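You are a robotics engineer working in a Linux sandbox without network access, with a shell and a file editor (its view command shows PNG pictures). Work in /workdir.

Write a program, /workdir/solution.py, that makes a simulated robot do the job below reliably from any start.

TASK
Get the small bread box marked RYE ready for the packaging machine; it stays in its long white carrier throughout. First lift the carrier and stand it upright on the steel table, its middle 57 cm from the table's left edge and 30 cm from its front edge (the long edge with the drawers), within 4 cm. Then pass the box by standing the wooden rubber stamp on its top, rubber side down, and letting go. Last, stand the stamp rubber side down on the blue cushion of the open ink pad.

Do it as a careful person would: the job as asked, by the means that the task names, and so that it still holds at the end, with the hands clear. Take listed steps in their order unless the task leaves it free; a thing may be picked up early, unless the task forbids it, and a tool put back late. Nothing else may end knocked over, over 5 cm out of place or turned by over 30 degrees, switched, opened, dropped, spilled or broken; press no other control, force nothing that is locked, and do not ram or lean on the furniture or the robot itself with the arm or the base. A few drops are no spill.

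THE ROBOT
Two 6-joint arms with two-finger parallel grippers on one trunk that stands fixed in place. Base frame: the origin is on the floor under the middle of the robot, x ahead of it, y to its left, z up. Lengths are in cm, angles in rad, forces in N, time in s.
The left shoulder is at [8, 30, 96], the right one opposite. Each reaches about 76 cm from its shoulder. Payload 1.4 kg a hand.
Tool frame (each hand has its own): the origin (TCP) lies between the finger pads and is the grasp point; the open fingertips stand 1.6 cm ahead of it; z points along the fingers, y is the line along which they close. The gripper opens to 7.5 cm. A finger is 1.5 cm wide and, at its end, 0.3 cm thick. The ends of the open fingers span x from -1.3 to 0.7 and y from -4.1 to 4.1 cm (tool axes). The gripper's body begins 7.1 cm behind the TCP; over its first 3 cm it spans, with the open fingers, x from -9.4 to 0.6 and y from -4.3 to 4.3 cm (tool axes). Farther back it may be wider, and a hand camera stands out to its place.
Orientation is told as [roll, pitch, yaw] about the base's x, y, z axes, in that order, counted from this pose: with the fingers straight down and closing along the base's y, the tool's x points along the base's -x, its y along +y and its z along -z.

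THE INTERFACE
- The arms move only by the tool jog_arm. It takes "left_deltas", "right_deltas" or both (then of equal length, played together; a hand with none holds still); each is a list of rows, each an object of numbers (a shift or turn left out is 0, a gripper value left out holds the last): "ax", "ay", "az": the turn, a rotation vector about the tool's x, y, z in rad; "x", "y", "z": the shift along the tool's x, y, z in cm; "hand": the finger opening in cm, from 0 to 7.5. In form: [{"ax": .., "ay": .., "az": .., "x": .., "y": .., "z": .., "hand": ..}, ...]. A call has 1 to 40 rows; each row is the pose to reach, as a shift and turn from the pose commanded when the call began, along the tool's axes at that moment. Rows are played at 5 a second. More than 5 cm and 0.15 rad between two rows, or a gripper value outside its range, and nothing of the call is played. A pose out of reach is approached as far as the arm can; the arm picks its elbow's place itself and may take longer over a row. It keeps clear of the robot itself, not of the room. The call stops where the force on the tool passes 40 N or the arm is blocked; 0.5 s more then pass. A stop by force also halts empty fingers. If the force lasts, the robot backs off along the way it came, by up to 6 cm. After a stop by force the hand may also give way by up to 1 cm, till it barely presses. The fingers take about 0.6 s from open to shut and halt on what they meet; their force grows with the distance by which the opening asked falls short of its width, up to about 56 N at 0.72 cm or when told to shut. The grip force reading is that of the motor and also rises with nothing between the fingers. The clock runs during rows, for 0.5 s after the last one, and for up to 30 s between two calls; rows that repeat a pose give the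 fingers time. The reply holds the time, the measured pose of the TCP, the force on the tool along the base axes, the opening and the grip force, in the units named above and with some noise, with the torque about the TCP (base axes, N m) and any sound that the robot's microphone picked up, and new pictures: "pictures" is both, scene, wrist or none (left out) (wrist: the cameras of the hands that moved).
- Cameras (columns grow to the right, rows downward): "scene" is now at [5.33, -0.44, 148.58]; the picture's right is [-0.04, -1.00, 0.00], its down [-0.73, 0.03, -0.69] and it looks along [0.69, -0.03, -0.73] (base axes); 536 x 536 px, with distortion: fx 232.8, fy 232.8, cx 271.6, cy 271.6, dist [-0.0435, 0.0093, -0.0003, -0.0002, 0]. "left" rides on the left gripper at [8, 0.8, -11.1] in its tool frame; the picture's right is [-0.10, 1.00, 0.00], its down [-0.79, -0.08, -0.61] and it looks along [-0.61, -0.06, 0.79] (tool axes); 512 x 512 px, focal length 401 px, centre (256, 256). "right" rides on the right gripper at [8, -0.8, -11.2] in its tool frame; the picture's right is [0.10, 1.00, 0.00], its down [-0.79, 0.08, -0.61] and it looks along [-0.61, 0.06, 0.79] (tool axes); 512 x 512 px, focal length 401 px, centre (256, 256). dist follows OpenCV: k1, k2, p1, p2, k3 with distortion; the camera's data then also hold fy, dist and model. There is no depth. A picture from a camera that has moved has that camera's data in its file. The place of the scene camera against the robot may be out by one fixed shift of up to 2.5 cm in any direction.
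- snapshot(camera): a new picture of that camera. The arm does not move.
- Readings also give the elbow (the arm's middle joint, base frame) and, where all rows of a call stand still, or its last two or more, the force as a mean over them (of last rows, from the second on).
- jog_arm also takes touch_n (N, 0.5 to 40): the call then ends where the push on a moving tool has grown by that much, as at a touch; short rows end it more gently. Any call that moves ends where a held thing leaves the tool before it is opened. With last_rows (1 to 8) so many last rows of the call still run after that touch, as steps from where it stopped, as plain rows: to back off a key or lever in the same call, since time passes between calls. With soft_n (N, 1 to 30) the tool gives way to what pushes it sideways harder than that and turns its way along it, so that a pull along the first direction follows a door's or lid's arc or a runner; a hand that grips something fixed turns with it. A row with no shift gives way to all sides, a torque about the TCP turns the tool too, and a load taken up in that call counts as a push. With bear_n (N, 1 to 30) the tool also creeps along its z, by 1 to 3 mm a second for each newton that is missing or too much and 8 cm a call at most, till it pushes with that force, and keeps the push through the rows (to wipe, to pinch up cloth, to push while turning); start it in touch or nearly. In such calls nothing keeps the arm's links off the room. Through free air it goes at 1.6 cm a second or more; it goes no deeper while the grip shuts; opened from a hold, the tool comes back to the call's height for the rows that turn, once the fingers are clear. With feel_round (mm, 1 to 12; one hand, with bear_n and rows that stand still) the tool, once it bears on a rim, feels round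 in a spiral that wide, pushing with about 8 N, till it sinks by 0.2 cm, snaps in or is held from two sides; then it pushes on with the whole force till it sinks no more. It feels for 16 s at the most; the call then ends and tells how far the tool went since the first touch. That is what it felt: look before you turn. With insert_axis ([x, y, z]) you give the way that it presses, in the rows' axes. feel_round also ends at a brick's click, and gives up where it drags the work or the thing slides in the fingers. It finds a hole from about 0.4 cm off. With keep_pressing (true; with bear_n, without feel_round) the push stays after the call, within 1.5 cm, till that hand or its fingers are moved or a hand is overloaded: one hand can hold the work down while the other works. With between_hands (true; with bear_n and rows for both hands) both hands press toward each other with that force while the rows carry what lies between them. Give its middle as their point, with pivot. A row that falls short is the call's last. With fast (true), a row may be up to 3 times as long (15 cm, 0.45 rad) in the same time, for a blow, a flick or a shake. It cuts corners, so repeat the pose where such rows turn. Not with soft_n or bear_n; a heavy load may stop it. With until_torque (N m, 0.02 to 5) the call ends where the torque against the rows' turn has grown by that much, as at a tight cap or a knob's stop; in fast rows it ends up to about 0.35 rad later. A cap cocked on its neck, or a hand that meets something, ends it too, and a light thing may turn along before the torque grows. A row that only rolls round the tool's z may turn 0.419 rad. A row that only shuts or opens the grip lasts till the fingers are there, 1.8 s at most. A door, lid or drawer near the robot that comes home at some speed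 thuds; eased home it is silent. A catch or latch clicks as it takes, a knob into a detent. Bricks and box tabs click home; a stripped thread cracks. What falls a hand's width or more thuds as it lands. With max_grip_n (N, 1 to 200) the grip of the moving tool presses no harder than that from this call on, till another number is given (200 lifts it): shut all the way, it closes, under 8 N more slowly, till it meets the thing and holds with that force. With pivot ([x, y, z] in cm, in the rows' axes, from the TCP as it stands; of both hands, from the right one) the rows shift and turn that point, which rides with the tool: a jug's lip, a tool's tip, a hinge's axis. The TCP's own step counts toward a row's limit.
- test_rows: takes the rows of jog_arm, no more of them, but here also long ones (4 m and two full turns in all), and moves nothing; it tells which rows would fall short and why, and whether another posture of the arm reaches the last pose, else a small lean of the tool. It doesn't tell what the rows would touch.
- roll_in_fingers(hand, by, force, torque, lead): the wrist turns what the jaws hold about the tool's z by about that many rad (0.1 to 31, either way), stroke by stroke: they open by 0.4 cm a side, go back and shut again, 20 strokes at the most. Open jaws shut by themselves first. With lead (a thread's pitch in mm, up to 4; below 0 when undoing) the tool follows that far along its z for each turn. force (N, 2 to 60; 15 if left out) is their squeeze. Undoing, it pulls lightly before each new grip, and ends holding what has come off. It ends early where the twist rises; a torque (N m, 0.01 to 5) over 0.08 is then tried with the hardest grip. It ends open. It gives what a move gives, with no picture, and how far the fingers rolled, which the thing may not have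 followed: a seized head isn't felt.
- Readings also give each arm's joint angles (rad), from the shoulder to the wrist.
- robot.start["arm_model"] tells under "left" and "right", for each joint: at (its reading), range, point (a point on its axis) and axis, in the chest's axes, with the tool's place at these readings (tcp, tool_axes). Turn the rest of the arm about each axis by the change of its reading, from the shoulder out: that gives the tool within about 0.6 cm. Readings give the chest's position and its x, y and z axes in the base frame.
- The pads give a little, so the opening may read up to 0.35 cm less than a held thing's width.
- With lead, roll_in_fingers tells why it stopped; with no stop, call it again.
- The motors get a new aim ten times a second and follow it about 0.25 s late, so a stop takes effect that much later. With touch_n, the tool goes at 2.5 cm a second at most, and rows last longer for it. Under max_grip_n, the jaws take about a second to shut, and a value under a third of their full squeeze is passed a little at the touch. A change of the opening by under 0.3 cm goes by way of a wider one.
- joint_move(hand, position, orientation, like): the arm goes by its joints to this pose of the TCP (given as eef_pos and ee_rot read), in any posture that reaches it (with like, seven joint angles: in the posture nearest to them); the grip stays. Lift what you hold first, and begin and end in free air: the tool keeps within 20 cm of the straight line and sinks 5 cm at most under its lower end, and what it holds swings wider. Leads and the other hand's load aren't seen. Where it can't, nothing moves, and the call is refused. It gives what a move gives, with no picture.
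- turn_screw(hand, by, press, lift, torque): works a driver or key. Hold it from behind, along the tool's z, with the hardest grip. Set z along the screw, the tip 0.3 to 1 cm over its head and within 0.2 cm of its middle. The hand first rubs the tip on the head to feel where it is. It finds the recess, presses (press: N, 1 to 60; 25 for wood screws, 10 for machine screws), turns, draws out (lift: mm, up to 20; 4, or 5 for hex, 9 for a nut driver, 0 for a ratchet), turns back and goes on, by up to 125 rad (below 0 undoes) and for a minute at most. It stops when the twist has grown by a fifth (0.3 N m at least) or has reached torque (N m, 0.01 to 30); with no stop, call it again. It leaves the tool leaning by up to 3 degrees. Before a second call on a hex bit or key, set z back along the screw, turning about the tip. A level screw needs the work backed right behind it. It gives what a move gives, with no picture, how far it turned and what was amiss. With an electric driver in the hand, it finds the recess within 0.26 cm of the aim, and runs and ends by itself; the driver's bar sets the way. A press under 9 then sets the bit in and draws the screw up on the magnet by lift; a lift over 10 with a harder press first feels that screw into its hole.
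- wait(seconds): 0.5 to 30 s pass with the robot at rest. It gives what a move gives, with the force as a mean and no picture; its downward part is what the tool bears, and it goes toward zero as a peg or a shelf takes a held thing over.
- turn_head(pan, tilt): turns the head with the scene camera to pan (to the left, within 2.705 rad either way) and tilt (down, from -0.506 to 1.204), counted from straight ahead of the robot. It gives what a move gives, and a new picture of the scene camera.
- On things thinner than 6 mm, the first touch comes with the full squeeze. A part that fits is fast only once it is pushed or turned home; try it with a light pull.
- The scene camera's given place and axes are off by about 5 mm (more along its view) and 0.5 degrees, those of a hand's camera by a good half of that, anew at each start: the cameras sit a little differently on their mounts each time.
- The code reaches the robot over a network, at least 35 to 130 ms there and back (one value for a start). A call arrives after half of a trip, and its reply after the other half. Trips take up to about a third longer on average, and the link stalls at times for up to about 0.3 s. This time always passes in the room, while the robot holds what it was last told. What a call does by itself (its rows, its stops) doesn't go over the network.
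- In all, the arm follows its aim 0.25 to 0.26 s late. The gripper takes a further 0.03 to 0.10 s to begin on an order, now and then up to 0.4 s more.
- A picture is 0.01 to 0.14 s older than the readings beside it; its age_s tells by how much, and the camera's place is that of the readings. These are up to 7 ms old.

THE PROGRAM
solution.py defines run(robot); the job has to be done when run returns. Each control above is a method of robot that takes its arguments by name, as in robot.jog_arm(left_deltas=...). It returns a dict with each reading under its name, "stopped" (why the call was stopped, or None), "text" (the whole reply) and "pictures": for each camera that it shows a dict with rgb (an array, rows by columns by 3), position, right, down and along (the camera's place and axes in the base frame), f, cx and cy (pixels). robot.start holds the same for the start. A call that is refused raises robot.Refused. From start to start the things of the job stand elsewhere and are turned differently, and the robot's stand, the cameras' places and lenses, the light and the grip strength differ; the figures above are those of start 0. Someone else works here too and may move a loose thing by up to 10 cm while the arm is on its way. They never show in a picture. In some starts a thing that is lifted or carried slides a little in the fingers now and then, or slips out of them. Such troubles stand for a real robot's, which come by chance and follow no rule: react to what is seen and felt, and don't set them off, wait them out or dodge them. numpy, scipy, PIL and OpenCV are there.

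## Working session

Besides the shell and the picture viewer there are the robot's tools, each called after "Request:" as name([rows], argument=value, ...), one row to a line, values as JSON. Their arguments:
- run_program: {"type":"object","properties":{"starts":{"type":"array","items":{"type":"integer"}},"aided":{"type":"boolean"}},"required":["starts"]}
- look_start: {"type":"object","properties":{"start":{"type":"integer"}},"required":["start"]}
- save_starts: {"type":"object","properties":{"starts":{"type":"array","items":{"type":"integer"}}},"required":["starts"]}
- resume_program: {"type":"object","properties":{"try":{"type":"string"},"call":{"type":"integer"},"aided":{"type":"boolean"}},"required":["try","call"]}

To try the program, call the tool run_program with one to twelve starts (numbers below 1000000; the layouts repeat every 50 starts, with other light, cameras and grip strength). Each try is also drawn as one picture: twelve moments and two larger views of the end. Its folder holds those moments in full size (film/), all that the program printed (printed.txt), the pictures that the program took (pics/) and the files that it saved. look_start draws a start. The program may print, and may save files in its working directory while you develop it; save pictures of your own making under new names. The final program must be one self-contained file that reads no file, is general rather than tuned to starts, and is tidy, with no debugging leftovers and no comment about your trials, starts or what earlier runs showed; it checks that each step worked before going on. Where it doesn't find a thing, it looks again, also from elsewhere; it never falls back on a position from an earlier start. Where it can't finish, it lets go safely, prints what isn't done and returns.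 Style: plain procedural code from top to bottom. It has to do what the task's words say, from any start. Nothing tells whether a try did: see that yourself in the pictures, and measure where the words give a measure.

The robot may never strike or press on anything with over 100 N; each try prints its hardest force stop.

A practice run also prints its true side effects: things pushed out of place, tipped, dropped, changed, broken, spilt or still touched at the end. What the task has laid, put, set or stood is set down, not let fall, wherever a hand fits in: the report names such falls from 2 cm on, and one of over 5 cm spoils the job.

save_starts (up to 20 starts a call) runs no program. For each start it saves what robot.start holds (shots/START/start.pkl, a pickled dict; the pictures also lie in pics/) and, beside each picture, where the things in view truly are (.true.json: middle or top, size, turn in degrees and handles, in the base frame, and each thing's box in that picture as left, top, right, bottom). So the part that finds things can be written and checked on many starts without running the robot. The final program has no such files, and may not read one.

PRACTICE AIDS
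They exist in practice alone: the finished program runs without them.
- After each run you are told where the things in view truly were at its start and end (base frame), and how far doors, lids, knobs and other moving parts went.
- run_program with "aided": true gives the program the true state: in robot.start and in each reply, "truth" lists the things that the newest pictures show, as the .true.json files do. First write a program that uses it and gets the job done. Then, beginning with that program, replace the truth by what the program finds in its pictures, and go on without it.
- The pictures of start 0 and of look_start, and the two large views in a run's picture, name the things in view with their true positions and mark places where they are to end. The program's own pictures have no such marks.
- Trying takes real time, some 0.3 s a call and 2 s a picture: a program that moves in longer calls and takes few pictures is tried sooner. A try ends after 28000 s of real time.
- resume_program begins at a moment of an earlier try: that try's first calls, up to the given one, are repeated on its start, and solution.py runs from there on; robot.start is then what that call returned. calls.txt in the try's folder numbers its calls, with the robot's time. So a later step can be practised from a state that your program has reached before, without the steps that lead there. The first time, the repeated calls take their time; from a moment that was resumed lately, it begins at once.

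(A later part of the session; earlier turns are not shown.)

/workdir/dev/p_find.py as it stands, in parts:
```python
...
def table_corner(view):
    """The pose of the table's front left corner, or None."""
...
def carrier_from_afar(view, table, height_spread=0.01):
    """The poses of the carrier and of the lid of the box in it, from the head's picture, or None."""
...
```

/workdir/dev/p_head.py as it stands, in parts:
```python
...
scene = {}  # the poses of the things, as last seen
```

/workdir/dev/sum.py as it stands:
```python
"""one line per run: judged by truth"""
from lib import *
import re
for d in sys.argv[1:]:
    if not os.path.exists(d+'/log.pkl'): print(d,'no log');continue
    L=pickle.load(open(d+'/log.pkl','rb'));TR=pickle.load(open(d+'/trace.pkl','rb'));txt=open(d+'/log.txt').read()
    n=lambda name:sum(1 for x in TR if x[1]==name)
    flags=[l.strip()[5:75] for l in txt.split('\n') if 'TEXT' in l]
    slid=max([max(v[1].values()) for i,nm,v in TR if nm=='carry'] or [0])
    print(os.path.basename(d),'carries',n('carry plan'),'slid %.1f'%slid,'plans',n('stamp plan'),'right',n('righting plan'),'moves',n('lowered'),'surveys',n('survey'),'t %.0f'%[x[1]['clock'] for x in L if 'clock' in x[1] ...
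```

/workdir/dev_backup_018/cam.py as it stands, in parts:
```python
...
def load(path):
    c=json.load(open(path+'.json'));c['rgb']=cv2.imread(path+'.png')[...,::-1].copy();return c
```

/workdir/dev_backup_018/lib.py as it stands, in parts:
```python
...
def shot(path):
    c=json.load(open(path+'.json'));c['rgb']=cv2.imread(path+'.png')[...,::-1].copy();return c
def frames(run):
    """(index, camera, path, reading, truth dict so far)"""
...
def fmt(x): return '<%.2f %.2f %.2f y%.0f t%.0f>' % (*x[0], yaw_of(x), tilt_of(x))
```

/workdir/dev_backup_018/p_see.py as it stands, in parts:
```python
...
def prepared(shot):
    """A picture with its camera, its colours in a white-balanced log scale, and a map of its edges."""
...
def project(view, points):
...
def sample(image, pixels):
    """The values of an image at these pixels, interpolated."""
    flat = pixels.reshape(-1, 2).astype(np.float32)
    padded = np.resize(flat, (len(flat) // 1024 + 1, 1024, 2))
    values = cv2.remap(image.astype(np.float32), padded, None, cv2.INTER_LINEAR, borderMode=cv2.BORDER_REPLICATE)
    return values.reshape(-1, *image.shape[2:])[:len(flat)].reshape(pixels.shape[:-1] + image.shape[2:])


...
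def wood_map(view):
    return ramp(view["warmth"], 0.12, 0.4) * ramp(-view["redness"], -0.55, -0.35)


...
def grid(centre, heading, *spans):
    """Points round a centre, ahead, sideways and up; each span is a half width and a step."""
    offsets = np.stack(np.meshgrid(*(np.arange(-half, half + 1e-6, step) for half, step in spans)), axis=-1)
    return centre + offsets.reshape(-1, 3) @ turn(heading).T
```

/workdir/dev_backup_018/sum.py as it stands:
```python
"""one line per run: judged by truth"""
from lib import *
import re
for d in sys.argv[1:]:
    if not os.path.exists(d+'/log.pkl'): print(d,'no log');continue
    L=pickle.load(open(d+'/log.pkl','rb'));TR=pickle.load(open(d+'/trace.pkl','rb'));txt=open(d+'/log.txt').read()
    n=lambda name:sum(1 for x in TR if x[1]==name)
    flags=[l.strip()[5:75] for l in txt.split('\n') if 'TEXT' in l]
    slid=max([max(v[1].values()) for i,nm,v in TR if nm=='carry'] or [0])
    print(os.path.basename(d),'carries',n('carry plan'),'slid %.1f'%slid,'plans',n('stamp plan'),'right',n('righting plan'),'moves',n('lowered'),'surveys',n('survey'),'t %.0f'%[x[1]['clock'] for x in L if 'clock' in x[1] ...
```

View /workdir/runs/020_start62/film.png

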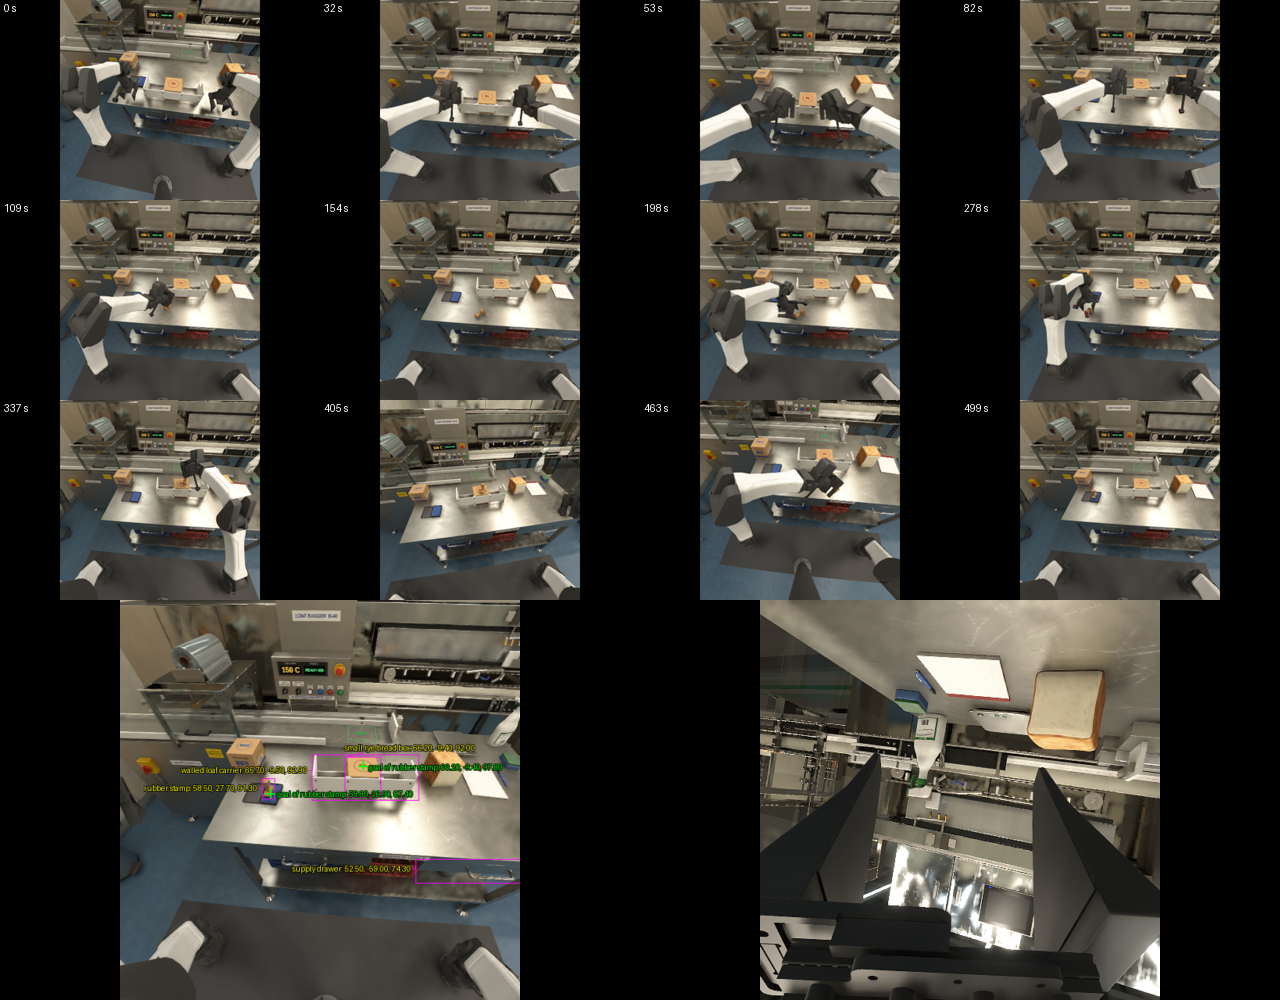

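Request:
run_program(starts=[63,64,65,66,67,68,69,70,71,72,73,74], aided=true)

```text
start 63: the program ran to its end; ended at 166 s after 92 calls; force stops 0; side effects: none; picture: runs/021_start63/film.png
truly, at the start (base frame, cm): walled loaf carrier middle [50.4, -25.1, 92.9], turned 0.0 degrees; buffer table top [80.0, -39.0, 86.0], turned -90.0 degrees; rubber stamp middle [46.0, 11.9, 89.9], turned -31.0 degrees; small rye bread box middle [50.9, -25.0, 92.0], turned -90.0 degrees; ink pad top [64.1, 6.8, 87.4], turned 16.0 degrees; ink pad middle [63.1, 10.3, 86.8], turned 16.0 degrees; tool drawer middle [57.5, -4.0, 74.3], slid to 0.0 (shut 0.0, open 36.0); small white bread box middle [77.9, 16.0, 91.5], turned -92.0 degrees
truly, at the end (base frame, cm): walled loaf carrier middle [70.0, -23.9, 92.9], turned 4.0 degrees; buffer table top [80.0, -39.0, 86.0], turned -90.0 degrees; rubber stamp middle [63.2, 5.7, 91.3], turned 18.0 degrees; small rye bread box middle [70.5, -23.8, 92.0], turned -86.0 degrees; ink pad top [64.1, 6.8, 87.4], turned 16.0 degrees
truly, parts that move: tool drawer slides from 0 (shut) to 360 (open) mm: 0 at the start, 0 to 0 on the way, 0 at the end; supply drawer slides from 0 (shut) to 360 (open) mm: 0 at the start, 0 to 0 on the way, 0 at the end; feed pusher slides from 0 (shut) to 1280 (open) mm: 0 at the start, 0 to 0 on the way, 0 at the end
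Done.

start 64: the program ran to its end; ended at 193 s after 110 calls; force stops 0; side effects: none; picture: runs/021_start64/film.png
truly, at the start (base frame, cm): walled loaf carrier middle [54.5, -11.8, 92.9], turned 0.0 degrees; buffer table top [80.0, -29.0, 86.0], turned -90.0 degrees; rubber stamp middle [47.7, 12.4, 89.9], turned -29.0 degrees; small rye bread box middle [55.0, -11.7, 92.0], turned -90.0 degrees; ink pad top [63.7, 15.2, 87.4], turned 87.0 degrees; ink pad middle [60.1, 15.4, 86.8], turned 87.0 degrees; tool drawer middle [57.5, 6.0, 74.3], slid to 0.0 (shut 0.0, open 36.0); small white bread box middle [82.0, 29.3, 91.5], turned -92.0 degrees
truly, at the end (base frame, cm): walled loaf carrier middle [70.7, -15.3, 92.9], turned 1.0 degrees; buffer table top [80.0, -29.0, 86.0], turned -90.0 degrees; rubber stamp middle [63.1, 14.6, 91.3], turned 86.0 degrees; small rye bread box middle [71.2, -15.1, 92.0], turned -89.0 degrees; ink pad top [63.7, 15.2, 87.4], turned 87.0 degrees
truly, parts that move: tool drawer slides from 0 (shut) to 360 (open) mm: 0 at the start, 0 to 0 on the way, 0 at the end; supply drawer slides from 0 (shut) to 360 (open) mm: 0 at the start, 0 to 0 on the way, 0 at the end; feed pusher slides from 0 (shut) to 1280 (open) mm: 0 at the start, 0 to 0 on the way, 0 at the end
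Done.

start 65: the program ran to its end; ended at 206 s after 113 calls; force stops 0; side effects: none; picture: runs/021_start65/film.png
truly, at the start (base frame, cm): walled loaf carrier middle [49.5, -5.1, 92.9], turned 0.0 degrees; buffer table top [75.0, -29.0, 86.0], turned -90.0 degrees; rubber stamp middle [41.1, 27.0, 89.9], turned -145.0 degrees; small rye bread box middle [50.0, -5.0, 92.0], turned -90.0 degrees; ink pad top [58.3, 37.1, 87.4], turned -151.0 degrees; ink pad middle [60.1, 33.9, 86.8], turned -151.0 degrees; tool drawer middle [52.5, 6.0, 74.3], slid to 0.0 (shut 0.0, open 36.0); supply drawer middle [52.5, -64.0, 74.3], slid to 0.0 (shut 0.0, open 36.0)
truly, at the end (base frame, cm): walled loaf carrier middle [65.8, -14.5, 92.9], turned 0.0 degrees; buffer table top [75.0, -29.0, 86.0], turned -90.0 degrees; rubber stamp middle [57.4, 37.3, 91.3], turned -153.0 degrees; small rye bread box middle [66.3, -14.4, 92.0], turned -90.0 degrees; ink pad top [58.3, 37.1, 87.4], turned -151.0 degrees; ink pad middle [60.1, 33.9, 86.8], turned -151.0 degrees
truly, parts that move: tool drawer slides from 0 (shut) to 360 (open) mm: 0 at the start, 0 to 0 on the way, 0 at the end; supply drawer slides from 0 (shut) to 360 (open) mm: 0 at the start, 0 to 0 on the way, 0 at the end; feed pusher slides from 0 (shut) to 1280 (open) mm: 0 at the start, 0 to 0 on the way, 0 at the end; tunnel guard lid turns from 0 (shut) to 195 (open) degrees: -0 at the start, -0 to -0 on the way, -0 at the end
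Done.

start 66: the program ran to its end; ended at 19 s after 9 calls; force stops 0; side effects: none; picture: runs/021_start66/film.png
truly, at the start (base frame, cm): walled loaf carrier middle [46.9, -15.1, 92.9], turned 0.0 degrees; buffer table top [80.0, -29.0, 86.0], turned -90.0 degrees; rubber stamp middle [43.8, 12.6, 89.9], turned 86.0 degrees; small rye bread box middle [47.4, -15.0, 92.0], turned -90.0 degrees; ink pad top [54.8, 16.0, 87.4], turned -90.0 degrees; ink pad middle [58.4, 16.0, 86.8], turned -90.0 degrees; tool drawer middle [57.5, 6.0, 74.3], slid to 0.0 (shut 0.0, open 36.0); small white bread box middle [74.4, 26.0, 91.5], turned -92.0 degrees
truly, at the end (base frame, cm): walled loaf carrier middle [46.9, -15.1, 92.9], turned 0.0 degrees; buffer table top [80.0, -29.0, 86.0], turned -90.0 degrees; rubber stamp middle [43.8, 12.6, 89.9], turned 86.0 degrees; small rye bread box middle [47.4, -15.0, 92.0], turned -90.0 degrees; ink pad top [54.8, 16.0, 87.4], turned -90.0 degrees
truly, parts that move: tool drawer slides from 0 (shut) to 360 (open) mm: 0 at the start, 0 to 0 on the way, 0 at the end
Not done: standing the carrier in its place; passing the box; standing the stamp on the ink pad

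start 67: the program ran to its end; ended at 287 s after 163 calls; force stops 0; side effects: none; picture: runs/021_start67/film.png
truly, at the start (base frame, cm): walled loaf carrier middle [54.5, -8.6, 92.9], turned 0.0 degrees; buffer table top [80.0, -29.0, 86.0], turned -90.0 degrees; rubber stamp middle [47.8, 29.6, 89.9], turned 83.0 degrees; small rye bread box middle [55.0, -8.5, 92.0], turned -90.0 degrees; ink pad top [62.0, 26.2, 87.4], turned -11.0 degrees; ink pad middle [62.7, 29.8, 86.8], turned -11.0 degrees; tool drawer middle [57.5, 6.0, 74.3], slid to 0.0 (shut 0.0, open 36.0); small white bread box middle [82.0, 32.5, 91.5], turned -92.0 degrees
truly, at the end (base frame, cm): walled loaf carrier middle [71.0, -15.1, 92.9], turned -1.0 degrees; buffer table top [80.0, -29.0, 86.0], turned -90.0 degrees; rubber stamp middle [60.8, 25.6, 91.3], turned 169.0 degrees; small rye bread box middle [71.5, -14.9, 92.0], turned -91.0 degrees; ink pad top [62.0, 26.2, 87.4], turned -11.0 degrees
truly, parts that move: tool drawer slides from 0 (shut) to 360 (open) mm: 0 at the start, 0 to 0 on the way, 0 at the end; supply drawer slides from 0 (shut) to 360 (open) mm: 0 at the start, 0 to 0 on the way, 0 at the end; feed pusher slides from 0 (shut) to 1280 (open) mm: 0 at the start, 0 to 0 on the way, 0 at the end
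Done.

start 68: the program ran to its end; ended at 257 s after 133 calls; force stops 3, the hardest at 40 N; side effects: none; picture: runs/021_start68/film.png
truly, at the start (base frame, cm): walled loaf carrier middle [54.5, -13.9, 92.9], turned 0.0 degrees; buffer table top [80.0, -24.0, 86.0], turned -90.0 degrees; rubber stamp middle [47.0, 24.4, 89.9], turned -53.0 degrees; small rye bread box middle [55.0, -13.8, 92.0], turned -90.0 degrees; ink pad top [63.0, 31.8, 87.4], turned -93.0 degrees; ink pad middle [66.6, 31.6, 86.8], turned -93.0 degrees; tool drawer middle [57.5, 11.0, 74.3], slid to 0.0 (shut 0.0, open 36.0); supply drawer middle [57.5, -59.0, 74.3], slid to 0.0 (shut 0.0, open 36.0)
truly, at the end (base frame, cm): walled loaf carrier middle [70.8, -11.0, 92.9], turned 0.0 degrees; buffer table top [80.0, -24.0, 86.0], turned -90.0 degrees; rubber stamp middle [62.2, 31.8, 91.3], turned -94.0 degrees; small rye bread box middle [71.3, -10.9, 92.0], turned -90.0 degrees; ink pad top [63.0, 31.8, 87.4], turned -93.0 degrees
truly, parts that move: tool drawer slides from 0 (shut) to 360 (open) mm: 0 at the start, 0 to 0 on the way, 0 at the end; supply drawer slides from 0 (shut) to 360 (open) mm: 0 at the start, 0 to 0 on the way, 0 at the end; feed pusher slides from 0 (shut) to 1280 (open) mm: 0 at the start, 0 to 0 on the way, 0 at the end
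Done.

start 69: the program ran to its end; ended at 203 s after 114 calls; force stops 0; side effects: none; picture: runs/021_start69/film.png
truly, at the start (base frame, cm): walled loaf carrier middle [51.9, -20.1, 92.9], turned 0.0 degrees; buffer table top [85.0, -34.0, 86.0], turned -90.0 degrees; rubber stamp middle [50.4, 15.5, 89.9], turned -56.0 degrees; small rye bread box middle [52.4, -20.0, 92.0], turned -90.0 degrees; ink pad top [59.8, 11.0, 87.4], turned -90.0 degrees; ink pad middle [63.4, 11.0, 86.8], turned -90.0 degrees; tool drawer middle [62.5, 1.0, 74.3], slid to 0.0 (shut 0.0, open 36.0); small white bread box middle [79.4, 21.0, 91.5], turned -92.0 degrees
truly, at the end (base frame, cm): walled loaf carrier middle [74.1, -18.3, 92.9], turned 5.0 degrees; buffer table top [85.0, -34.0, 86.0], turned -90.0 degrees; rubber stamp middle [59.2, 11.6, 91.3], turned -87.0 degrees; small rye bread box middle [74.6, -18.1, 92.0], turned -85.0 degrees; ink pad top [59.8, 11.0, 87.4], turned -90.0 degrees
truly, parts that move: tool drawer slides from 0 (shut) to 360 (open) mm: 0 at the start, 0 to 0 on the way, 0 at the end; supply drawer slides from 0 (shut) to 360 (open) mm: 0 at the start, 0 to 0 on the way, 0 at the end; feed pusher slides from 0 (shut) to 1280 (open) mm: 0 at the start, 0 to 0 on the way, 0 at the end
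Done.

start 70: the program ran to its end; ended at 227 s after 135 calls; force stops 0; side effects: none; picture: runs/021_start70/film.png
truly, at the start (base frame, cm): walled loaf carrier middle [49.5, -0.8, 92.9], turned 0.0 degrees; buffer table top [75.0, -19.0, 86.0], turned -90.0 degrees; rubber stamp middle [45.6, 28.6, 89.9], turned 54.0 degrees; small rye bread box middle [50.0, -0.7, 92.0], turned -90.0 degrees; ink pad middle [57.7, 38.9, 86.8], turned 23.0 degrees; tool drawer middle [52.5, 16.0, 74.3], slid to 0.0 (shut 0.0, open 36.0); supply drawer middle [52.5, -54.0, 74.3], slid to 0.0 (shut 0.0, open 36.0); bread block middle [75.0, -40.0, 91.9]; small white bread box middle [77.0, 40.3, 91.5], turned -92.0 degrees
truly, at the end (base frame, cm): walled loaf carrier middle [65.8, -5.3, 92.9], turned -1.0 degrees; buffer table top [75.0, -19.0, 86.0], turned -90.0 degrees; rubber stamp middle [57.5, 36.0, 91.3], turned 21.0 degrees; small rye bread box middle [66.3, -5.2, 92.0], turned -91.0 degrees; ink pad top [59.1, 35.6, 87.4], turned 23.0 degrees; ink pad middle [57.7, 38.9, 86.8], turned 23.0 degrees; supply drawer middle [52.5, -54.0, 74.3], slid to 0.0 (shut 0.0, open 36.0)
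truly, parts that move: tool drawer slides from 0 (shut) to 360 (open) mm: 0 at the start, 0 to 0 on the way, 0 at the end; supply drawer slides from 0 (shut) to 360 (open) mm: 0 at the start, 0 to 0 on the way, 0 at the end; feed pusher slides from 0 (shut) to 1280 (open) mm: 0 at the start, 0 to 0 on the way, 0 at the end
Done.

start 71: the program ran to its end; ended at 336 s after 179 calls; force stops 0; side effects: none; picture: runs/021_start71/film.png
truly, at the start (base frame, cm): walled loaf carrier middle [41.7, -10.1, 92.9], turned 0.0 degrees; buffer table top [75.0, -24.0, 86.0], turned -90.0 degrees; rubber stamp middle [40.0, 23.4, 89.9], turned -44.0 degrees; small rye bread box middle [42.2, -10.0, 92.0], turned -90.0 degrees; ink pad top [63.7, 16.5, 87.4], turned 86.0 degrees; ink pad middle [60.1, 16.7, 86.8], turned 86.0 degrees; small white bread box middle [69.2, 31.0, 91.5], turned -92.0 degrees; tool drawer middle [52.5, 11.0, 74.3], slid to 0.0 (shut 0.0, open 36.0); supply drawer middle [52.5, -59.0, 74.3], slid to 0.0 (shut 0.0, open 36.0); bread block middle [75.0, -45.0, 91.9]; writing pad middle [75.0, -65.0, 86.4], turned -94.0 degrees
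truly, at the end (base frame, cm): walled loaf carrier middle [65.6, -10.9, 92.9], turned 0.0 degrees; buffer table top [75.0, -24.0, 86.0], turned -90.0 degrees; rubber stamp middle [63.2, 17.1, 91.3], turned -92.0 degrees; small rye bread box middle [66.0, -10.7, 92.0], turned -90.0 degrees; ink pad top [63.7, 16.5, 87.4], turned 86.0 degrees; supply drawer middle [52.5, -59.0, 74.3], slid to 0.0 (shut 0.0, open 36.0)
truly, parts that move: tool drawer slides from 0 (shut) to 360 (open) mm: 0 at the start, 0 to 0 on the way, 0 at the end; supply drawer slides from 0 (shut) to 360 (open) mm: 0 at the start, 0 to 0 on the way, 0 at the end; feed pusher slides from 0 (shut) to 1280 (open) mm: 0 at the start, 0 to 0 on the way, 0 at the end
Done.

start 72: the program ran to its end; ended at 232 s after 140 calls; force stops 0; side effects: none; picture: runs/021_start72/film.png
truly, at the start (base frame, cm): walled loaf carrier middle [44.5, -2.7, 92.9], turned 0.0 degrees; buffer table top [70.0, -24.0, 86.0], turned -90.0 degrees; rubber stamp middle [35.9, 21.9, 89.9], turned 161.0 degrees; small rye bread box middle [45.0, -2.6, 92.0], turned -90.0 degrees; ink pad top [59.4, 22.3, 87.4], turned -165.0 degrees; ink pad middle [60.3, 18.8, 86.8], turned -165.0 degrees; tool drawer middle [47.5, 11.0, 74.3], slid to 0.0 (shut 0.0, open 36.0); small white bread box middle [72.0, 38.4, 91.5], turned -92.0 degrees; supply drawer middle [47.5, -59.0, 74.3], slid to 0.0 (shut 0.0, open 36.0); bread block middle [70.0, -45.0, 91.9]
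truly, at the end (base frame, cm): walled loaf carrier middle [60.3, -9.0, 92.9], turned 1.0 degrees; buffer table top [70.0, -24.0, 86.0], turned -90.0 degrees; rubber stamp middle [57.7, 22.8, 91.3], turned -168.0 degrees; small rye bread box middle [60.8, -8.9, 92.0], turned -89.0 degrees; ink pad top [59.4, 22.3, 87.4], turned -165.0 degrees; supply drawer middle [47.5, -59.0, 74.3], slid to 0.0 (shut 0.0, open 36.0)
truly, parts that move: tool drawer slides from 0 (shut) to 360 (open) mm: 0 at the start, 0 to 0 on the way, 0 at the end; supply drawer slides from 0 (shut) to 360 (open) mm: 0 at the start, 0 to 0 on the way, 0 at the end; feed pusher slides from 0 (shut) to 1280 (open) mm: 0 at the start, 0 to 0 on the way, 0 at the end
Done.

start 73: the program ran to its end; ended at 187 s after 111 calls; force stops 0; side effects: none; picture: runs/021_start73/film.png
truly, at the start (base frame, cm): walled loaf carrier middle [44.5, -10.4, 92.9], turned 0.0 degrees; buffer table top [70.0, -29.0, 86.0], turned -90.0 degrees; rubber stamp middle [37.2, 20.0, 89.9], turned -153.0 degrees; small rye bread box middle [45.0, -10.3, 92.0], turned -90.0 degrees; ink pad top [52.5, 20.9, 87.4], turned -33.0 degrees; ink pad middle [54.5, 23.9, 86.8], turned -33.0 degrees; tool drawer middle [47.5, 6.0, 74.3], slid to 0.0 (shut 0.0, open 36.0); supply drawer middle [47.5, -64.0, 74.3], slid to 0.0 (shut 0.0, open 36.0); small white bread box middle [72.0, 30.7, 91.5], turned -92.0 degrees; bread block middle [70.0, -50.0, 91.9]; writing pad middle [70.0, -70.0, 86.4], turned -94.0 degrees
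truly, at the end (base frame, cm): walled loaf carrier middle [61.2, -14.9, 92.9], turned -2.0 degrees; buffer table top [70.0, -29.0, 86.0], turned -90.0 degrees; rubber stamp middle [51.5, 20.9, 91.3], turned 147.0 degrees; small rye bread box middle [61.7, -14.8, 92.0], turned -92.0 degrees; ink pad top [52.5, 20.9, 87.4], turned -33.0 degrees; supply drawer middle [47.5, -64.0, 74.3], slid to 0.0 (shut 0.0, open 36.0); ink pad middle [54.5, 23.9, 86.8], turned -33.0 degrees
truly, parts that move: tool drawer slides from 0 (shut) to 360 (open) mm: 0 at the start, 0 to 0 on the way, 0 at the end; supply drawer slides from 0 (shut) to 360 (open) mm: 0 at the start, 0 to 0 on the way, 0 at the end; feed pusher slides from 0 (shut) to 1280 (open) mm: 0 at the start, 0 to 0 on the way, 0 at the end
Done.

start 74: the program ran to its end; ended at 246 s after 141 calls; force stops 0; side effects: none; picture: runs/021_start74/film.png
truly, at the start (base frame, cm): walled loaf carrier middle [49.5, -1.1, 92.9], turned 0.0 degrees; buffer table top [75.0, -24.0, 86.0], turned -90.0 degrees; small rye bread box middle [50.0, -1.0, 92.0], turned -90.0 degrees; ink pad top [60.9, 31.0, 87.4], turned 26.0 degrees; ink pad middle [59.3, 34.3, 86.8], turned 26.0 degrees; tool drawer middle [52.5, 11.0, 74.3], slid to 0.0 (shut 0.0, open 36.0); supply drawer middle [52.5, -59.0, 74.3], slid to 0.0 (shut 0.0, open 36.0); bread block middle [75.0, -45.0, 91.9]
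truly, at the end (base frame, cm): walled loaf carrier middle [65.8, -10.3, 92.9], turned 1.0 degrees; buffer table top [75.0, -24.0, 86.0], turned -90.0 degrees; rubber stamp middle [59.4, 31.1, 91.3], turned -156.0 degrees; small rye bread box middle [66.3, -10.1, 92.0], turned -89.0 degrees; ink pad top [60.9, 31.0, 87.4], turned 26.0 degrees; ink pad middle [59.3, 34.3, 86.8], turned 26.0 degrees; supply drawer middle [52.5, -59.0, 74.3], slid to 0.0 (shut 0.0, open 36.0)
truly, parts that move: tool drawer slides from 0 (shut) to 360 (open) mm: 0 at the start, 0 to 0 on the way, 0 at the end; supply drawer slides from 0 (shut) to 360 (open) mm: 0 at the start, 0 to 0 on the way, 0 at the end; feed pusher slides from 0 (shut) to 1280 (open) mm: 0 at the start, 0 to 0 on the way, 0 at the end
Done.
```

```bash
cd /workdir/dev; python3 sum.py ../runs/021_*
```

```text
021_start63 carries 1 slid 0.0 plans 2 right 0 moves 2 surveys 4 t 166 [] 
021_start64 carries 1 slid 0.0 plans 3 right 0 moves 3 surveys 4 t 193 [] 
021_start65 carries 1 slid 0.0 plans 3 right 0 moves 3 surveys 4 t 206 [] 
021_start66 carries 0 slid 0.0 plans 0 right 0 moves 0 surveys 1 t 19 [] 
021_start67 carries 2 slid 3.6 plans 4 right 0 moves 4 surveys 5 t 287 ['stopped in row 1 (right hand): the held thing left the tool; the comma'] 
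021_start68 carries 1 slid 0.1 plans 4 right 0 moves 3 surveys 5 t 257 ['stopped in row 12 (right hand): the force on the tool passed its limit', 'stopped in row 1 (right hand): the force on the tool passed its limit ', 'stopped in row 7 (right hand): the force on the tool passed its limit '] 
021_start69 carries 2 slid 3.6 plans 2 right 0 moves 2 surveys 5 t 203 ['stopped in row 2 (right hand): the held thing left the tool; the comma'] 
021_start70 carries 1 slid 0.0 plans 4 right 0 moves 4 surveys 4 t 227 [] 
021_start71 carries 2 slid 0.5 plans 5 right 0 moves 3 surveys 8 t 336 ['stopped in row 5 (left hand): the held thing left the tool; the comman', 'stopped in row 2 (right hand): the held thing left the tool; the comma', 'stopped in row 34 (right hand): the held thing left the tool; the comm'] 
021_start72 carries 2 slid 3.6 plans 3 right 0 moves 3 surveys 5 t 232 ['stopped in row 1 (left hand): the held thing left the tool; the comman'] 
021_start73 carries 1 slid 0.0 plans 3 right 0 moves 3 surveys 4 t 187 [] 
021_start74 carries 1 slid 0.1 plans 4 right 0 moves 4 surveys 4 t 246 [] 
```

```bash
cd /workdir/dev; cat > t_one.py <<'E'
from lib import *
DEBUG=1
for f in [f for f in frames(sys.argv[1]) if f[1]=='scene' and f[0]>0][:4]:
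    v=prepared(shot(f[2]));print(f[2]);t=table_corner(v);print(t and fmt(t))
    if t: c=carrier_from_afar(v,t,2.0);print(c and fmt(c[0]))
E
python3 t_one.py ../runs/021_start66; grep -v snapshot ../runs/021_start68/log.txt | grep -B7 -A3 "passed its limit" | cut -c1-150
```

```text
../runs/021_start66/pics/007_scene
<41.73 40.60 86.00 y0 t0>
None
../runs/021_start66/pics/008_scene
<41.82 40.62 86.00 y0 t0>
None
../runs/021_start66/pics/009_scene
<41.56 40.62 86.00 y-0 t0>
None
../runs/021_start66/pics/010_scene
<41.65 40.51 86.00 y0 t0>
None
      = rubber stamp [47.1, 24.1, 90.0] y-53.0 t0
#56 r [46.3, 25.8, 99.5] dip 22 hd 30 q 0.60 Fz -0 w 2.93 t 88
      = rubber stamp [47.2, 24.1, 94.1] y-53.0 t1
>> stamp held (<46.3 26.4 93.4 y127 t8>, 0.83)
#58 r [67.6, -11.0, 110.5] dip 23 hd 10 q 0.59 Fz -5 w 2.93 t 97
      = rubber stamp [67.3, -11.5, 105.5] y-73.0 t3
#59 r [69.2, -10.7, 106.1] dip 27 hd 10 q 0.46 Fz 2 w 2.93 t 100
   TEXT stopped in row 12 (right hand): the force on the tool passed its limit at 40 N (the readings are from after the stop); the commanded pose is n
      = rubber stamp [67.9, -11.6, 101.6] y-73.0 t4
>> stamp held (<69.4 -10.3 99.5 y106 t9>, 0.72)
#61 r [66.2, -11.8, 111.6] dip 26 hd 10 q 0.48 Fz -6 w 2.93 t 104
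--
      = rubber stamp [65.2, -12.6, 105.4] y-73.0 t5
>> stamp held (<66.1 -11.5 105.1 y107 t4>, 0.82)
      = rubber stamp [65.3, -12.6, 106.1] y-73.0 t4
>> target now (<71.5 -10.9 97.5 y-1 t0>, <71.6 -11.0 97.5 y-1 t0>)
#64 r [69.2, -10.9, 109.8] dip 22 hd 10 q 0.48 Fz -16 w 2.93 t 107
      = rubber stamp [68.0, -11.7, 103.3] y-73.0 t2
#65 r [69.1, -10.9, 106.2] dip 27 hd 11 q 0.50 Fz 4 w 2.93 t 107
   TEXT stopped in row 1 (right hand): the force on the tool passed its limit at 40 N (the readings are from after the stop); the commanded pose is no
      = rubber stamp [68.1, -11.7, 102.3] y-73.0 t3
>> lowered None
#66 r [69.3, -10.8, 106.6] dip 26 hd 10 q 0.49 Fz 3 w 2.93 t 108
--
#74 r [57.5, -16.0, 110.1] dip 39 hd 20 q 0.96 Fz 3 w 7.49 t 132
>> stamp first (<69.4 -10.7 100.6 y106 t4>, 0.85)
#76 r [65.8, -12.1, 107.2] dip 29 hd 20 q 0.81 Fz -5 w 7.49 t 136
>> stamp near (<68.6 -10.6 100.2 y108 t6>, 0.86)
#78 r [68.3, -10.7, 106.0] dip 29 hd 20 q 0.48 Fz -4 w 7.49 t 141
>> stamp near (<69.5 -10.4 100.6 y108 t7>, 0.83)
#80 r [68.0, -10.9, 101.3] dip 35 hd 20 q 0.49 Fz 3 w 7.49 t 143
   TEXT stopped in row 7 (right hand): the force on the tool passed its limit at 40 N (the readings are from after the stop); the commanded pose is no
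#81 r [60.3, -13.6, 104.7] dip 35 hd 20 q 1.22 Fz 4 w 7.49 t 148
#82 r [56.0, -17.7, 113.7] dip 35 hd 15 q 1.04 Fz 6 w 7.49 t 157
#83 r [27.8, -48.1, 110.2] dip 33 hd -25 q 2.00 Fz 2 w 7.49 t 160
```

```bash
cd /workdir/runs/021_start66/pics; ls *.png; python3 -c "
import cv2,glob
f=sorted(glob.glob('*scene.png'))[1];im=cv2.imread(f);cv2.imwrite('/workdir/dev/m.png',cv2.resize(im[130:400,130:480],None,fx=2.6,fy=2.6,interpolation=cv2.INTER_CUBIC))"
```

```text
000_left.png
000_right.png
000_scene.png
007_scene.png
008_scene.png
009_scene.png
010_scene.png
```

View /workdir/dev/m.png

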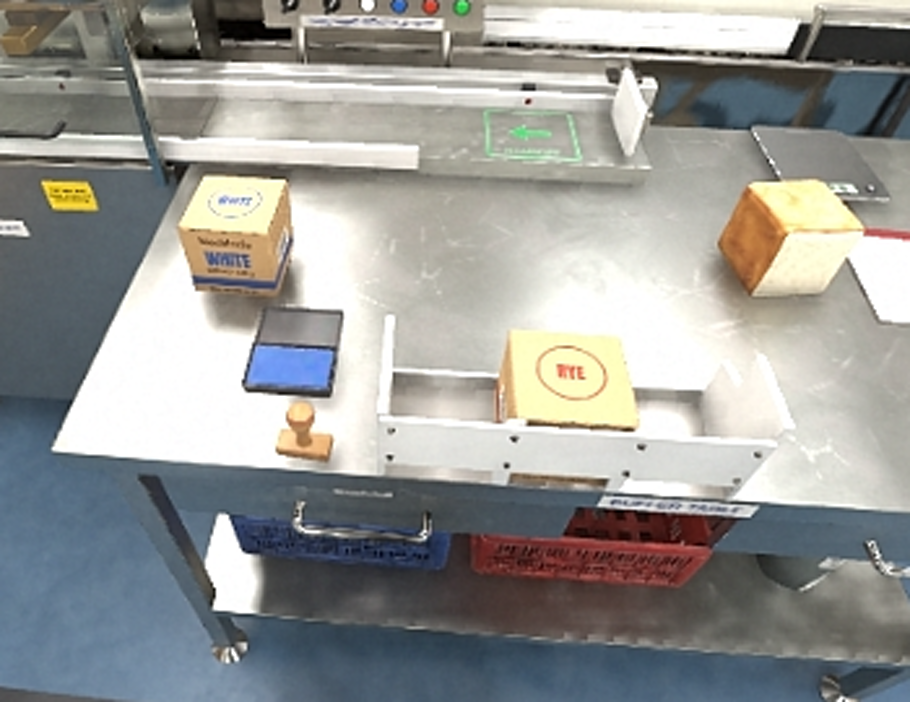

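```bash
cd /workdir/dev; DEBUG=1 python3 t_one.py ../runs/021_start66 | head -12; python3 - <<'E'
from lib import *
v=prepared(shot('../runs/021_start66/pics/007_scene'))
k=wood_map(v);print(project(v,np.array([[47.4,-15,97.5]])))
for p in ([47.4,-10.5,97.5],[43,-15,97.5],[51,-19,97.5],[43.8,12.6,87.6],[74.4,22,97]):
    px=project(v,np.array([p],float));print(p,sample(v['warmth'],px),sample(v['redness'],px),sample(k,px),shot('../runs/021_start66/pics/007_scene')['rgb'][int(px[0,1]),int(px[0,0])])
ims=[np.clip(x*255,0,255).astype(np.uint8)[130:400,130:480] for x in (k,v['warmth']+.3)]
cv2.imwrite('m.png',cv2.resize(np.hstack(ims),None,fx=1.5,fy=1.5))
E
```

```text
../runs/021_start66/pics/007_scene
<41.73 40.60 86.00 y0 t0>
   lid [64.2 21.2 97.5] 0.53 [ 0.01  0.2  -0.04]
   lid [ 73.5 -46.   97.5] 0.41 [-0.02  0.04 -0.  ]
   lid [ 67.6 -40.3  97.5] 0.31 [-0.17  0.23  0.01]
   lid [ 81.1 -46.6  97.5] 0.25 [-0.07  0.24  0.  ]
   bolts 0.045
None
../runs/021_start66/pics/008_scene
<41.82 40.62 86.00 y0 t0>
   lid [64.  21.5 97.5] 0.56 [ 0.02  0.18 -0.04]
   lid [ 74.1 -46.   97.5] 0.4 [-0.02  0.05  0.  ]
[[343.58501759 276.68464625]]
[47.4, -10.5, 97.5] [0.3343417] [-0.12310624] [0.7621462] [225 187 135]
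[43, -15, 97.5] [0.20168395] [-0.2086492] [0.29172844] [255 251 189]
[51, -19, 97.5] [0.24126512] [-0.17186487] [0.43308973] [255 253 196]
[43.8, 12.6, 87.6] [0.4124609] [-0.02535306] [1.] [248 202 150]
[74.4, 22, 97] [0.07352134] [-0.09437694] [0.] [221 220 191]
```

View /workdir/dev/m.png

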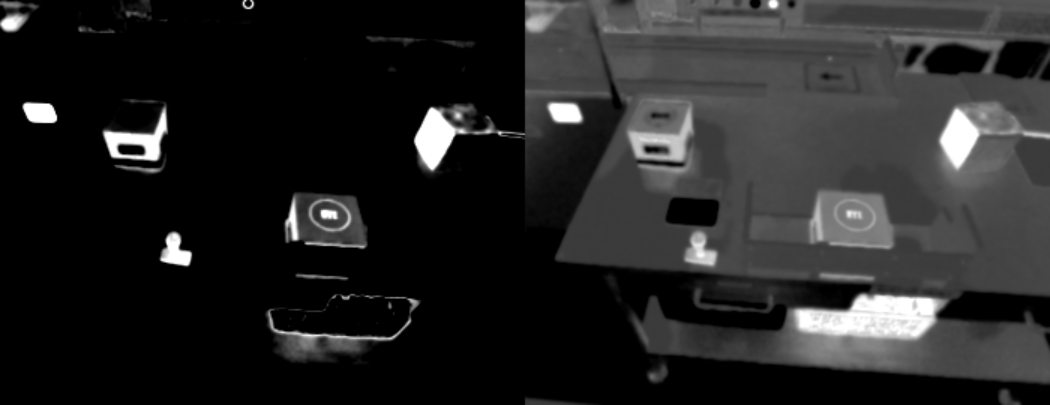

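Request:
save_starts(starts=[100,102,103,104,105,106,107,108,109,110,111,112,113,114,115,116,117,118,119,120])

```text
shots/100: start.pkl, pics/000_scene.true.json, pics/000_right.true.json, pics/000_left.true.json
shots/102: start.pkl, pics/000_scene.true.json, pics/000_right.true.json, pics/000_left.true.json
shots/103: start.pkl, pics/000_scene.true.json, pics/000_right.true.json, pics/000_left.true.json
shots/104: start.pkl, pics/000_scene.true.json, pics/000_right.true.json, pics/000_left.true.json
shots/105: start.pkl, pics/000_scene.true.json, pics/000_right.true.json, pics/000_left.true.json
shots/106: start.pkl, pics/000_scene.true.json, pics/000_right.true.json, pics/000_left.true.json
shots/107: start.pkl, pics/000_scene.true.json, pics/000_right.true.json, pics/000_left.true.json
shots/108: start.pkl, pics/000_scene.true.json, pics/000_right.true.json, pics/000_left.true.json
shots/109: start.pkl, pics/000_scene.true.json, pics/000_right.true.json, pics/000_left.true.json
shots/110: start.pkl, pics/000_scene.true.json, pics/000_right.true.json, pics/000_left.true.json
shots/111: start.pkl, pics/000_scene.true.json, pics/000_right.true.json, pics/000_left.true.json
shots/112: start.pkl, pics/000_scene.true.json, pics/000_right.true.json, pics/000_left.true.json
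shots/113: start.pkl, pics/000_scene.true.json, pics/000_right.true.json, pics/000_left.true.json
shots/114: start.pkl, pics/000_scene.true.json, pics/000_right.true.json, pics/000_left.true.json
shots/115: start.pkl, pics/000_scene.true.json, pics/000_right.true.json, pics/000_left.true.json
shots/116: start.pkl, pics/000_scene.true.json, pics/000_right.true.json, pics/000_left.true.json
shots/117: start.pkl, pics/000_scene.true.json, pics/000_right.true.json, pics/000_left.true.json
shots/118: start.pkl, pics/000_scene.true.json, pics/000_right.true.json, pics/000_left.true.json
shots/119: start.pkl, pics/000_scene.true.json, pics/000_right.true.json, pics/000_left.true.json
shots/120: start.pkl, pics/000_scene.true.json, pics/000_right.true.json, pics/000_left.true.json
```

```bash
cd /workdir/dev; cat t_head.py | head -50
```

```text
from lib import *
def cases(args):
    for a in args:
        if os.path.exists(a+'/log.pkl'):
            for i,cam,p,r,T,now in frames(a):
                if cam=='scene' and r['left_eef_pos'][1]>44 and r['right_eef_pos'][1]<-44: yield p,T
        else:
            p=a+'/pics/000_scene';t=json.load(open(p+'.true.json'));t=t if isinstance(t,list) else t['things']
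            yield p,{x['name']+('T' if 'top' in x else ''):x for x in t}
def err(pose,t,key,per):
    if pose is None: return '   NONE   ' if t else '   (none)  '
    if not t: return '  (no truth)'
    return '%4.1f %4.1f %3.0f'%(*(pose[0][:2]-t[key][:2]),wrap(yaw_of(pose)-t['yaw'],per))
def calibrated(s,tr=None):
    v=prepared(s);tb=table_corner(v) if tr is None else (tr['top'],np.eye(3))
    c=carrier_from_afar(v,tb,2.0) if tb else None
    dz=c[0][0][2]-86 if c else 0
    v['eye'][2]-=dz
    return v,dz
if __name__=='__main__':
  for p,T in cases(sys.argv[1:]):
    t0=time.time();tt=T['buffer tableT'];tr=dict(top=np.array(tt['top'])+[-39,71,0],yaw=0)
    v,dz=calibrated(shot(p),tr);tb=table_corner(v)
    use=(tr['top'],np.eye(3));l=carrier_from_afar(v,use) or (None,None);c=cushion_from_afar(v,use);b=loose_boxes(v,use)
    w=T.get('small white bread box');wb=min(b,key=lambda p:np.linalg.norm(p[0]-w['centre']),default=None) if w else None
    print(p[8:].replace('/pics/',' ')[:-6].ljust(15),'dz %4.1f| tab'%dz,err(tb,tr,'top',360),'| car',err(l[0],T.get('walled loaf carrier'),'centre',360),'| rye',err(l[1],T.get('small rye bread box'),'centre',90),'| wh',len(b),err(wb,w,'centre',90),'| cu',err(c,T.get('ink padT'),'top',180))
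```

Request:
save_starts(starts=[121,122,123,124,125,126,127,128,129,150,151,152,153,154,155,156,157,158,159,160])

```text
shots/121: start.pkl, pics/000_scene.true.json, pics/000_right.true.json, pics/000_left.true.json
shots/122: start.pkl, pics/000_scene.true.json, pics/000_right.true.json, pics/000_left.true.json
shots/123: start.pkl, pics/000_scene.true.json, pics/000_right.true.json, pics/000_left.true.json
shots/124: start.pkl, pics/000_scene.true.json, pics/000_right.true.json, pics/000_left.true.json
shots/125: start.pkl, pics/000_scene.true.json, pics/000_right.true.json, pics/000_left.true.json
shots/126: start.pkl, pics/000_scene.true.json, pics/000_right.true.json, pics/000_left.true.json
shots/127: start.pkl, pics/000_scene.true.json, pics/000_right.true.json, pics/000_left.true.json
shots/128: start.pkl, pics/000_scene.true.json, pics/000_right.true.json, pics/000_left.true.json
shots/129: start.pkl, pics/000_scene.true.json, pics/000_right.true.json, pics/000_left.true.json
shots/150: start.pkl, pics/000_scene.true.json, pics/000_right.true.json, pics/000_left.true.json
shots/151: start.pkl, pics/000_scene.true.json, pics/000_right.true.json, pics/000_left.true.json
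shots/152: start.pkl, pics/000_scene.true.json, pics/000_right.true.json, pics/000_left.true.json
shots/153: start.pkl, pics/000_scene.true.json, pics/000_right.true.json, pics/000_left.true.json
shots/154: start.pkl, pics/000_scene.true.json, pics/000_right.true.json, pics/000_left.true.json
shots/155: start.pkl, pics/000_scene.true.json, pics/000_right.true.json, pics/000_left.true.json
shots/156: start.pkl, pics/000_scene.true.json, pics/000_right.true.json, pics/000_left.true.json
shots/157: start.pkl, pics/000_scene.true.json, pics/000_right.true.json, pics/000_left.true.json
shots/158: start.pkl, pics/000_scene.true.json, pics/000_right.true.json, pics/000_left.true.json
shots/159: start.pkl, pics/000_scene.true.json, pics/000_right.true.json, pics/000_left.true.json
shots/160: start.pkl, pics/000_scene.true.json, pics/000_right.true.json, pics/000_left.true.json
```

Request:
save_starts(starts=[161,162,163,164,165,166,167,168,169,170,171,172,173,174,175,176,177,178,179,66])

```text
shots/161: start.pkl, pics/000_scene.true.json, pics/000_right.true.json, pics/000_left.true.json
shots/162: start.pkl, pics/000_scene.true.json, pics/000_right.true.json, pics/000_left.true.json
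shots/163: start.pkl, pics/000_scene.true.json, pics/000_right.true.json, pics/000_left.true.json
shots/164: start.pkl, pics/000_scene.true.json, pics/000_right.true.json, pics/000_left.true.json
shots/165: start.pkl, pics/000_scene.true.json, pics/000_right.true.json, pics/000_left.true.json
shots/166: start.pkl, pics/000_scene.true.json, pics/000_right.true.json, pics/000_left.true.json
shots/167: start.pkl, pics/000_scene.true.json, pics/000_right.true.json, pics/000_left.true.json
shots/168: start.pkl, pics/000_scene.true.json, pics/000_right.true.json, pics/000_left.true.json
shots/169: start.pkl, pics/000_scene.true.json, pics/000_right.true.json, pics/000_left.true.json
shots/170: start.pkl, pics/000_scene.true.json, pics/000_right.true.json, pics/000_left.true.json
shots/171: start.pkl, pics/000_scene.true.json, pics/000_right.true.json, pics/000_left.true.json
shots/172: start.pkl, pics/000_scene.true.json, pics/000_right.true.json, pics/000_left.true.json
shots/173: start.pkl, pics/000_scene.true.json, pics/000_right.true.json, pics/000_left.true.json
shots/174: start.pkl, pics/000_scene.true.json, pics/000_right.true.json, pics/000_left.true.json
shots/175: start.pkl, pics/000_scene.true.json, pics/000_right.true.json, pics/000_left.true.json
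shots/176: start.pkl, pics/000_scene.true.json, pics/000_right.true.json, pics/000_left.true.json
shots/177: start.pkl, pics/000_scene.true.json, pics/000_right.true.json, pics/000_left.true.json
shots/178: start.pkl, pics/000_scene.true.json, pics/000_right.true.json, pics/000_left.true.json
shots/179: start.pkl, pics/000_scene.true.json, pics/000_right.true.json, pics/000_left.true.json
shots/66: start.pkl, pics/000_scene.true.json, pics/000_right.true.json, pics/000_left.true.json
```

```bash
cd /workdir/dev; cat > t_light.py <<'E'
from lib import *
rows=[]
paths=[d+'/pics/000_scene' for d in glob.glob('../shots/*')]
seen={p.split('/')[2] for p in paths}
for d in sorted(glob.glob('../runs/02*')):
    k=d.split('start')[1]
    if k not in seen: paths.append(d+'/pics/000_scene');seen.add(k)
for p in paths:
    s=shot(p);v=prepared(s)
    if 'shots' in p: t=json.load(open(p+'.true.json'));t=t if isinstance(t,list) else t['things']
    else: t=pickle.load(open(p.split('/pics')[0]+'/log.pkl','rb'))[0][1]['truth']
    T={x['name']+('T' if 'top' in x else ''):x for x in t}
    if 'small rye bread box' not in T: continue
    c=np.r_[T['small rye bread box']['centre'][:2],97.5]
    px=project(v,grid(c,0,(4,1),(4,1),(0,1)))
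    rows.append((p.split('/')[2],np.median(sample(s['rgb'],px),axis=0),np.median(sample(v['warmth'],px)),np.median(sample(v['redness'],px)),np.median(s['rgb']),(s['rgb'].min(2)>250).mean()))
rows.sort(key=lambda r:r[2])
for r in rows[:14]+rows[len(rows)//2:len(rows)//2+1]+rows[-5:]: print(r[0],r[1].round(),'w %.2f r %.2f med %.0f sat %.3f'%r[2:])
print(len(rows),np.percentile([r[4] for r in rows],[0,5,50,95,100]),np.percentile([r[3] for r in rows],[0,5,50,95,100]))
E
python3 t_light.py
```

```text
66 [255. 251. 189.] w 0.25 r -0.20 med 117 sat 0.073
21 [235. 205. 150.] w 0.28 r -0.10 med 101 sat 0.000
179 [250. 215. 158.] w 0.31 r -0.09 med 101 sat 0.000
104 [251. 212. 149.] w 0.31 r -0.07 med 113 sat 0.011
021_start70 [255. 227. 166.] w 0.32 r -0.11 med 116 sat 0.040
021_start73 [255. 236. 177.] w 0.33 r -0.12 med 112 sat 0.050
117 [207. 176. 130.] w 0.34 r -0.09 med 80 sat 0.000
125 [255. 204. 144.] w 0.34 r -0.07 med 102 sat 0.002
154 [255. 217. 156.] w 0.35 r -0.10 med 110 sat 0.020
172 [254. 219. 158.] w 0.36 r -0.10 med 102 sat 0.024
164 [242. 201. 147.] w 0.36 r -0.07 med 94 sat 0.002
120 [250. 202. 145.] w 0.37 r -0.08 med 93 sat 0.002
121 [241. 200. 143.] w 0.37 r -0.09 med 97 sat 0.000
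12 [244. 205. 148.] w 0.37 r -0.06 med 111 sat 0.010
112 [247. 184. 123.] w 0.43 r -0.06 med 85 sat 0.000
021_start67 [233. 178. 123.] w 0.46 r -0.05 med 81 sat 0.003
2 [227. 173. 117.] w 0.46 r -0.06 med 81 sat 0.000
122 [217. 169. 122.] w 0.47 r -0.05 med 82 sat 0.000
166 [230. 175. 124.] w 0.47 r -0.05 med 87 sat 0.004
123 [211. 172. 124.] w 0.48 r -0.05 med 79 sat 0.001
113 [ 69.   74.   85.  111.4 117. ] [-0.20251365 -0.09604896 -0.05614576 -0.03511794 -0.02507193]
```

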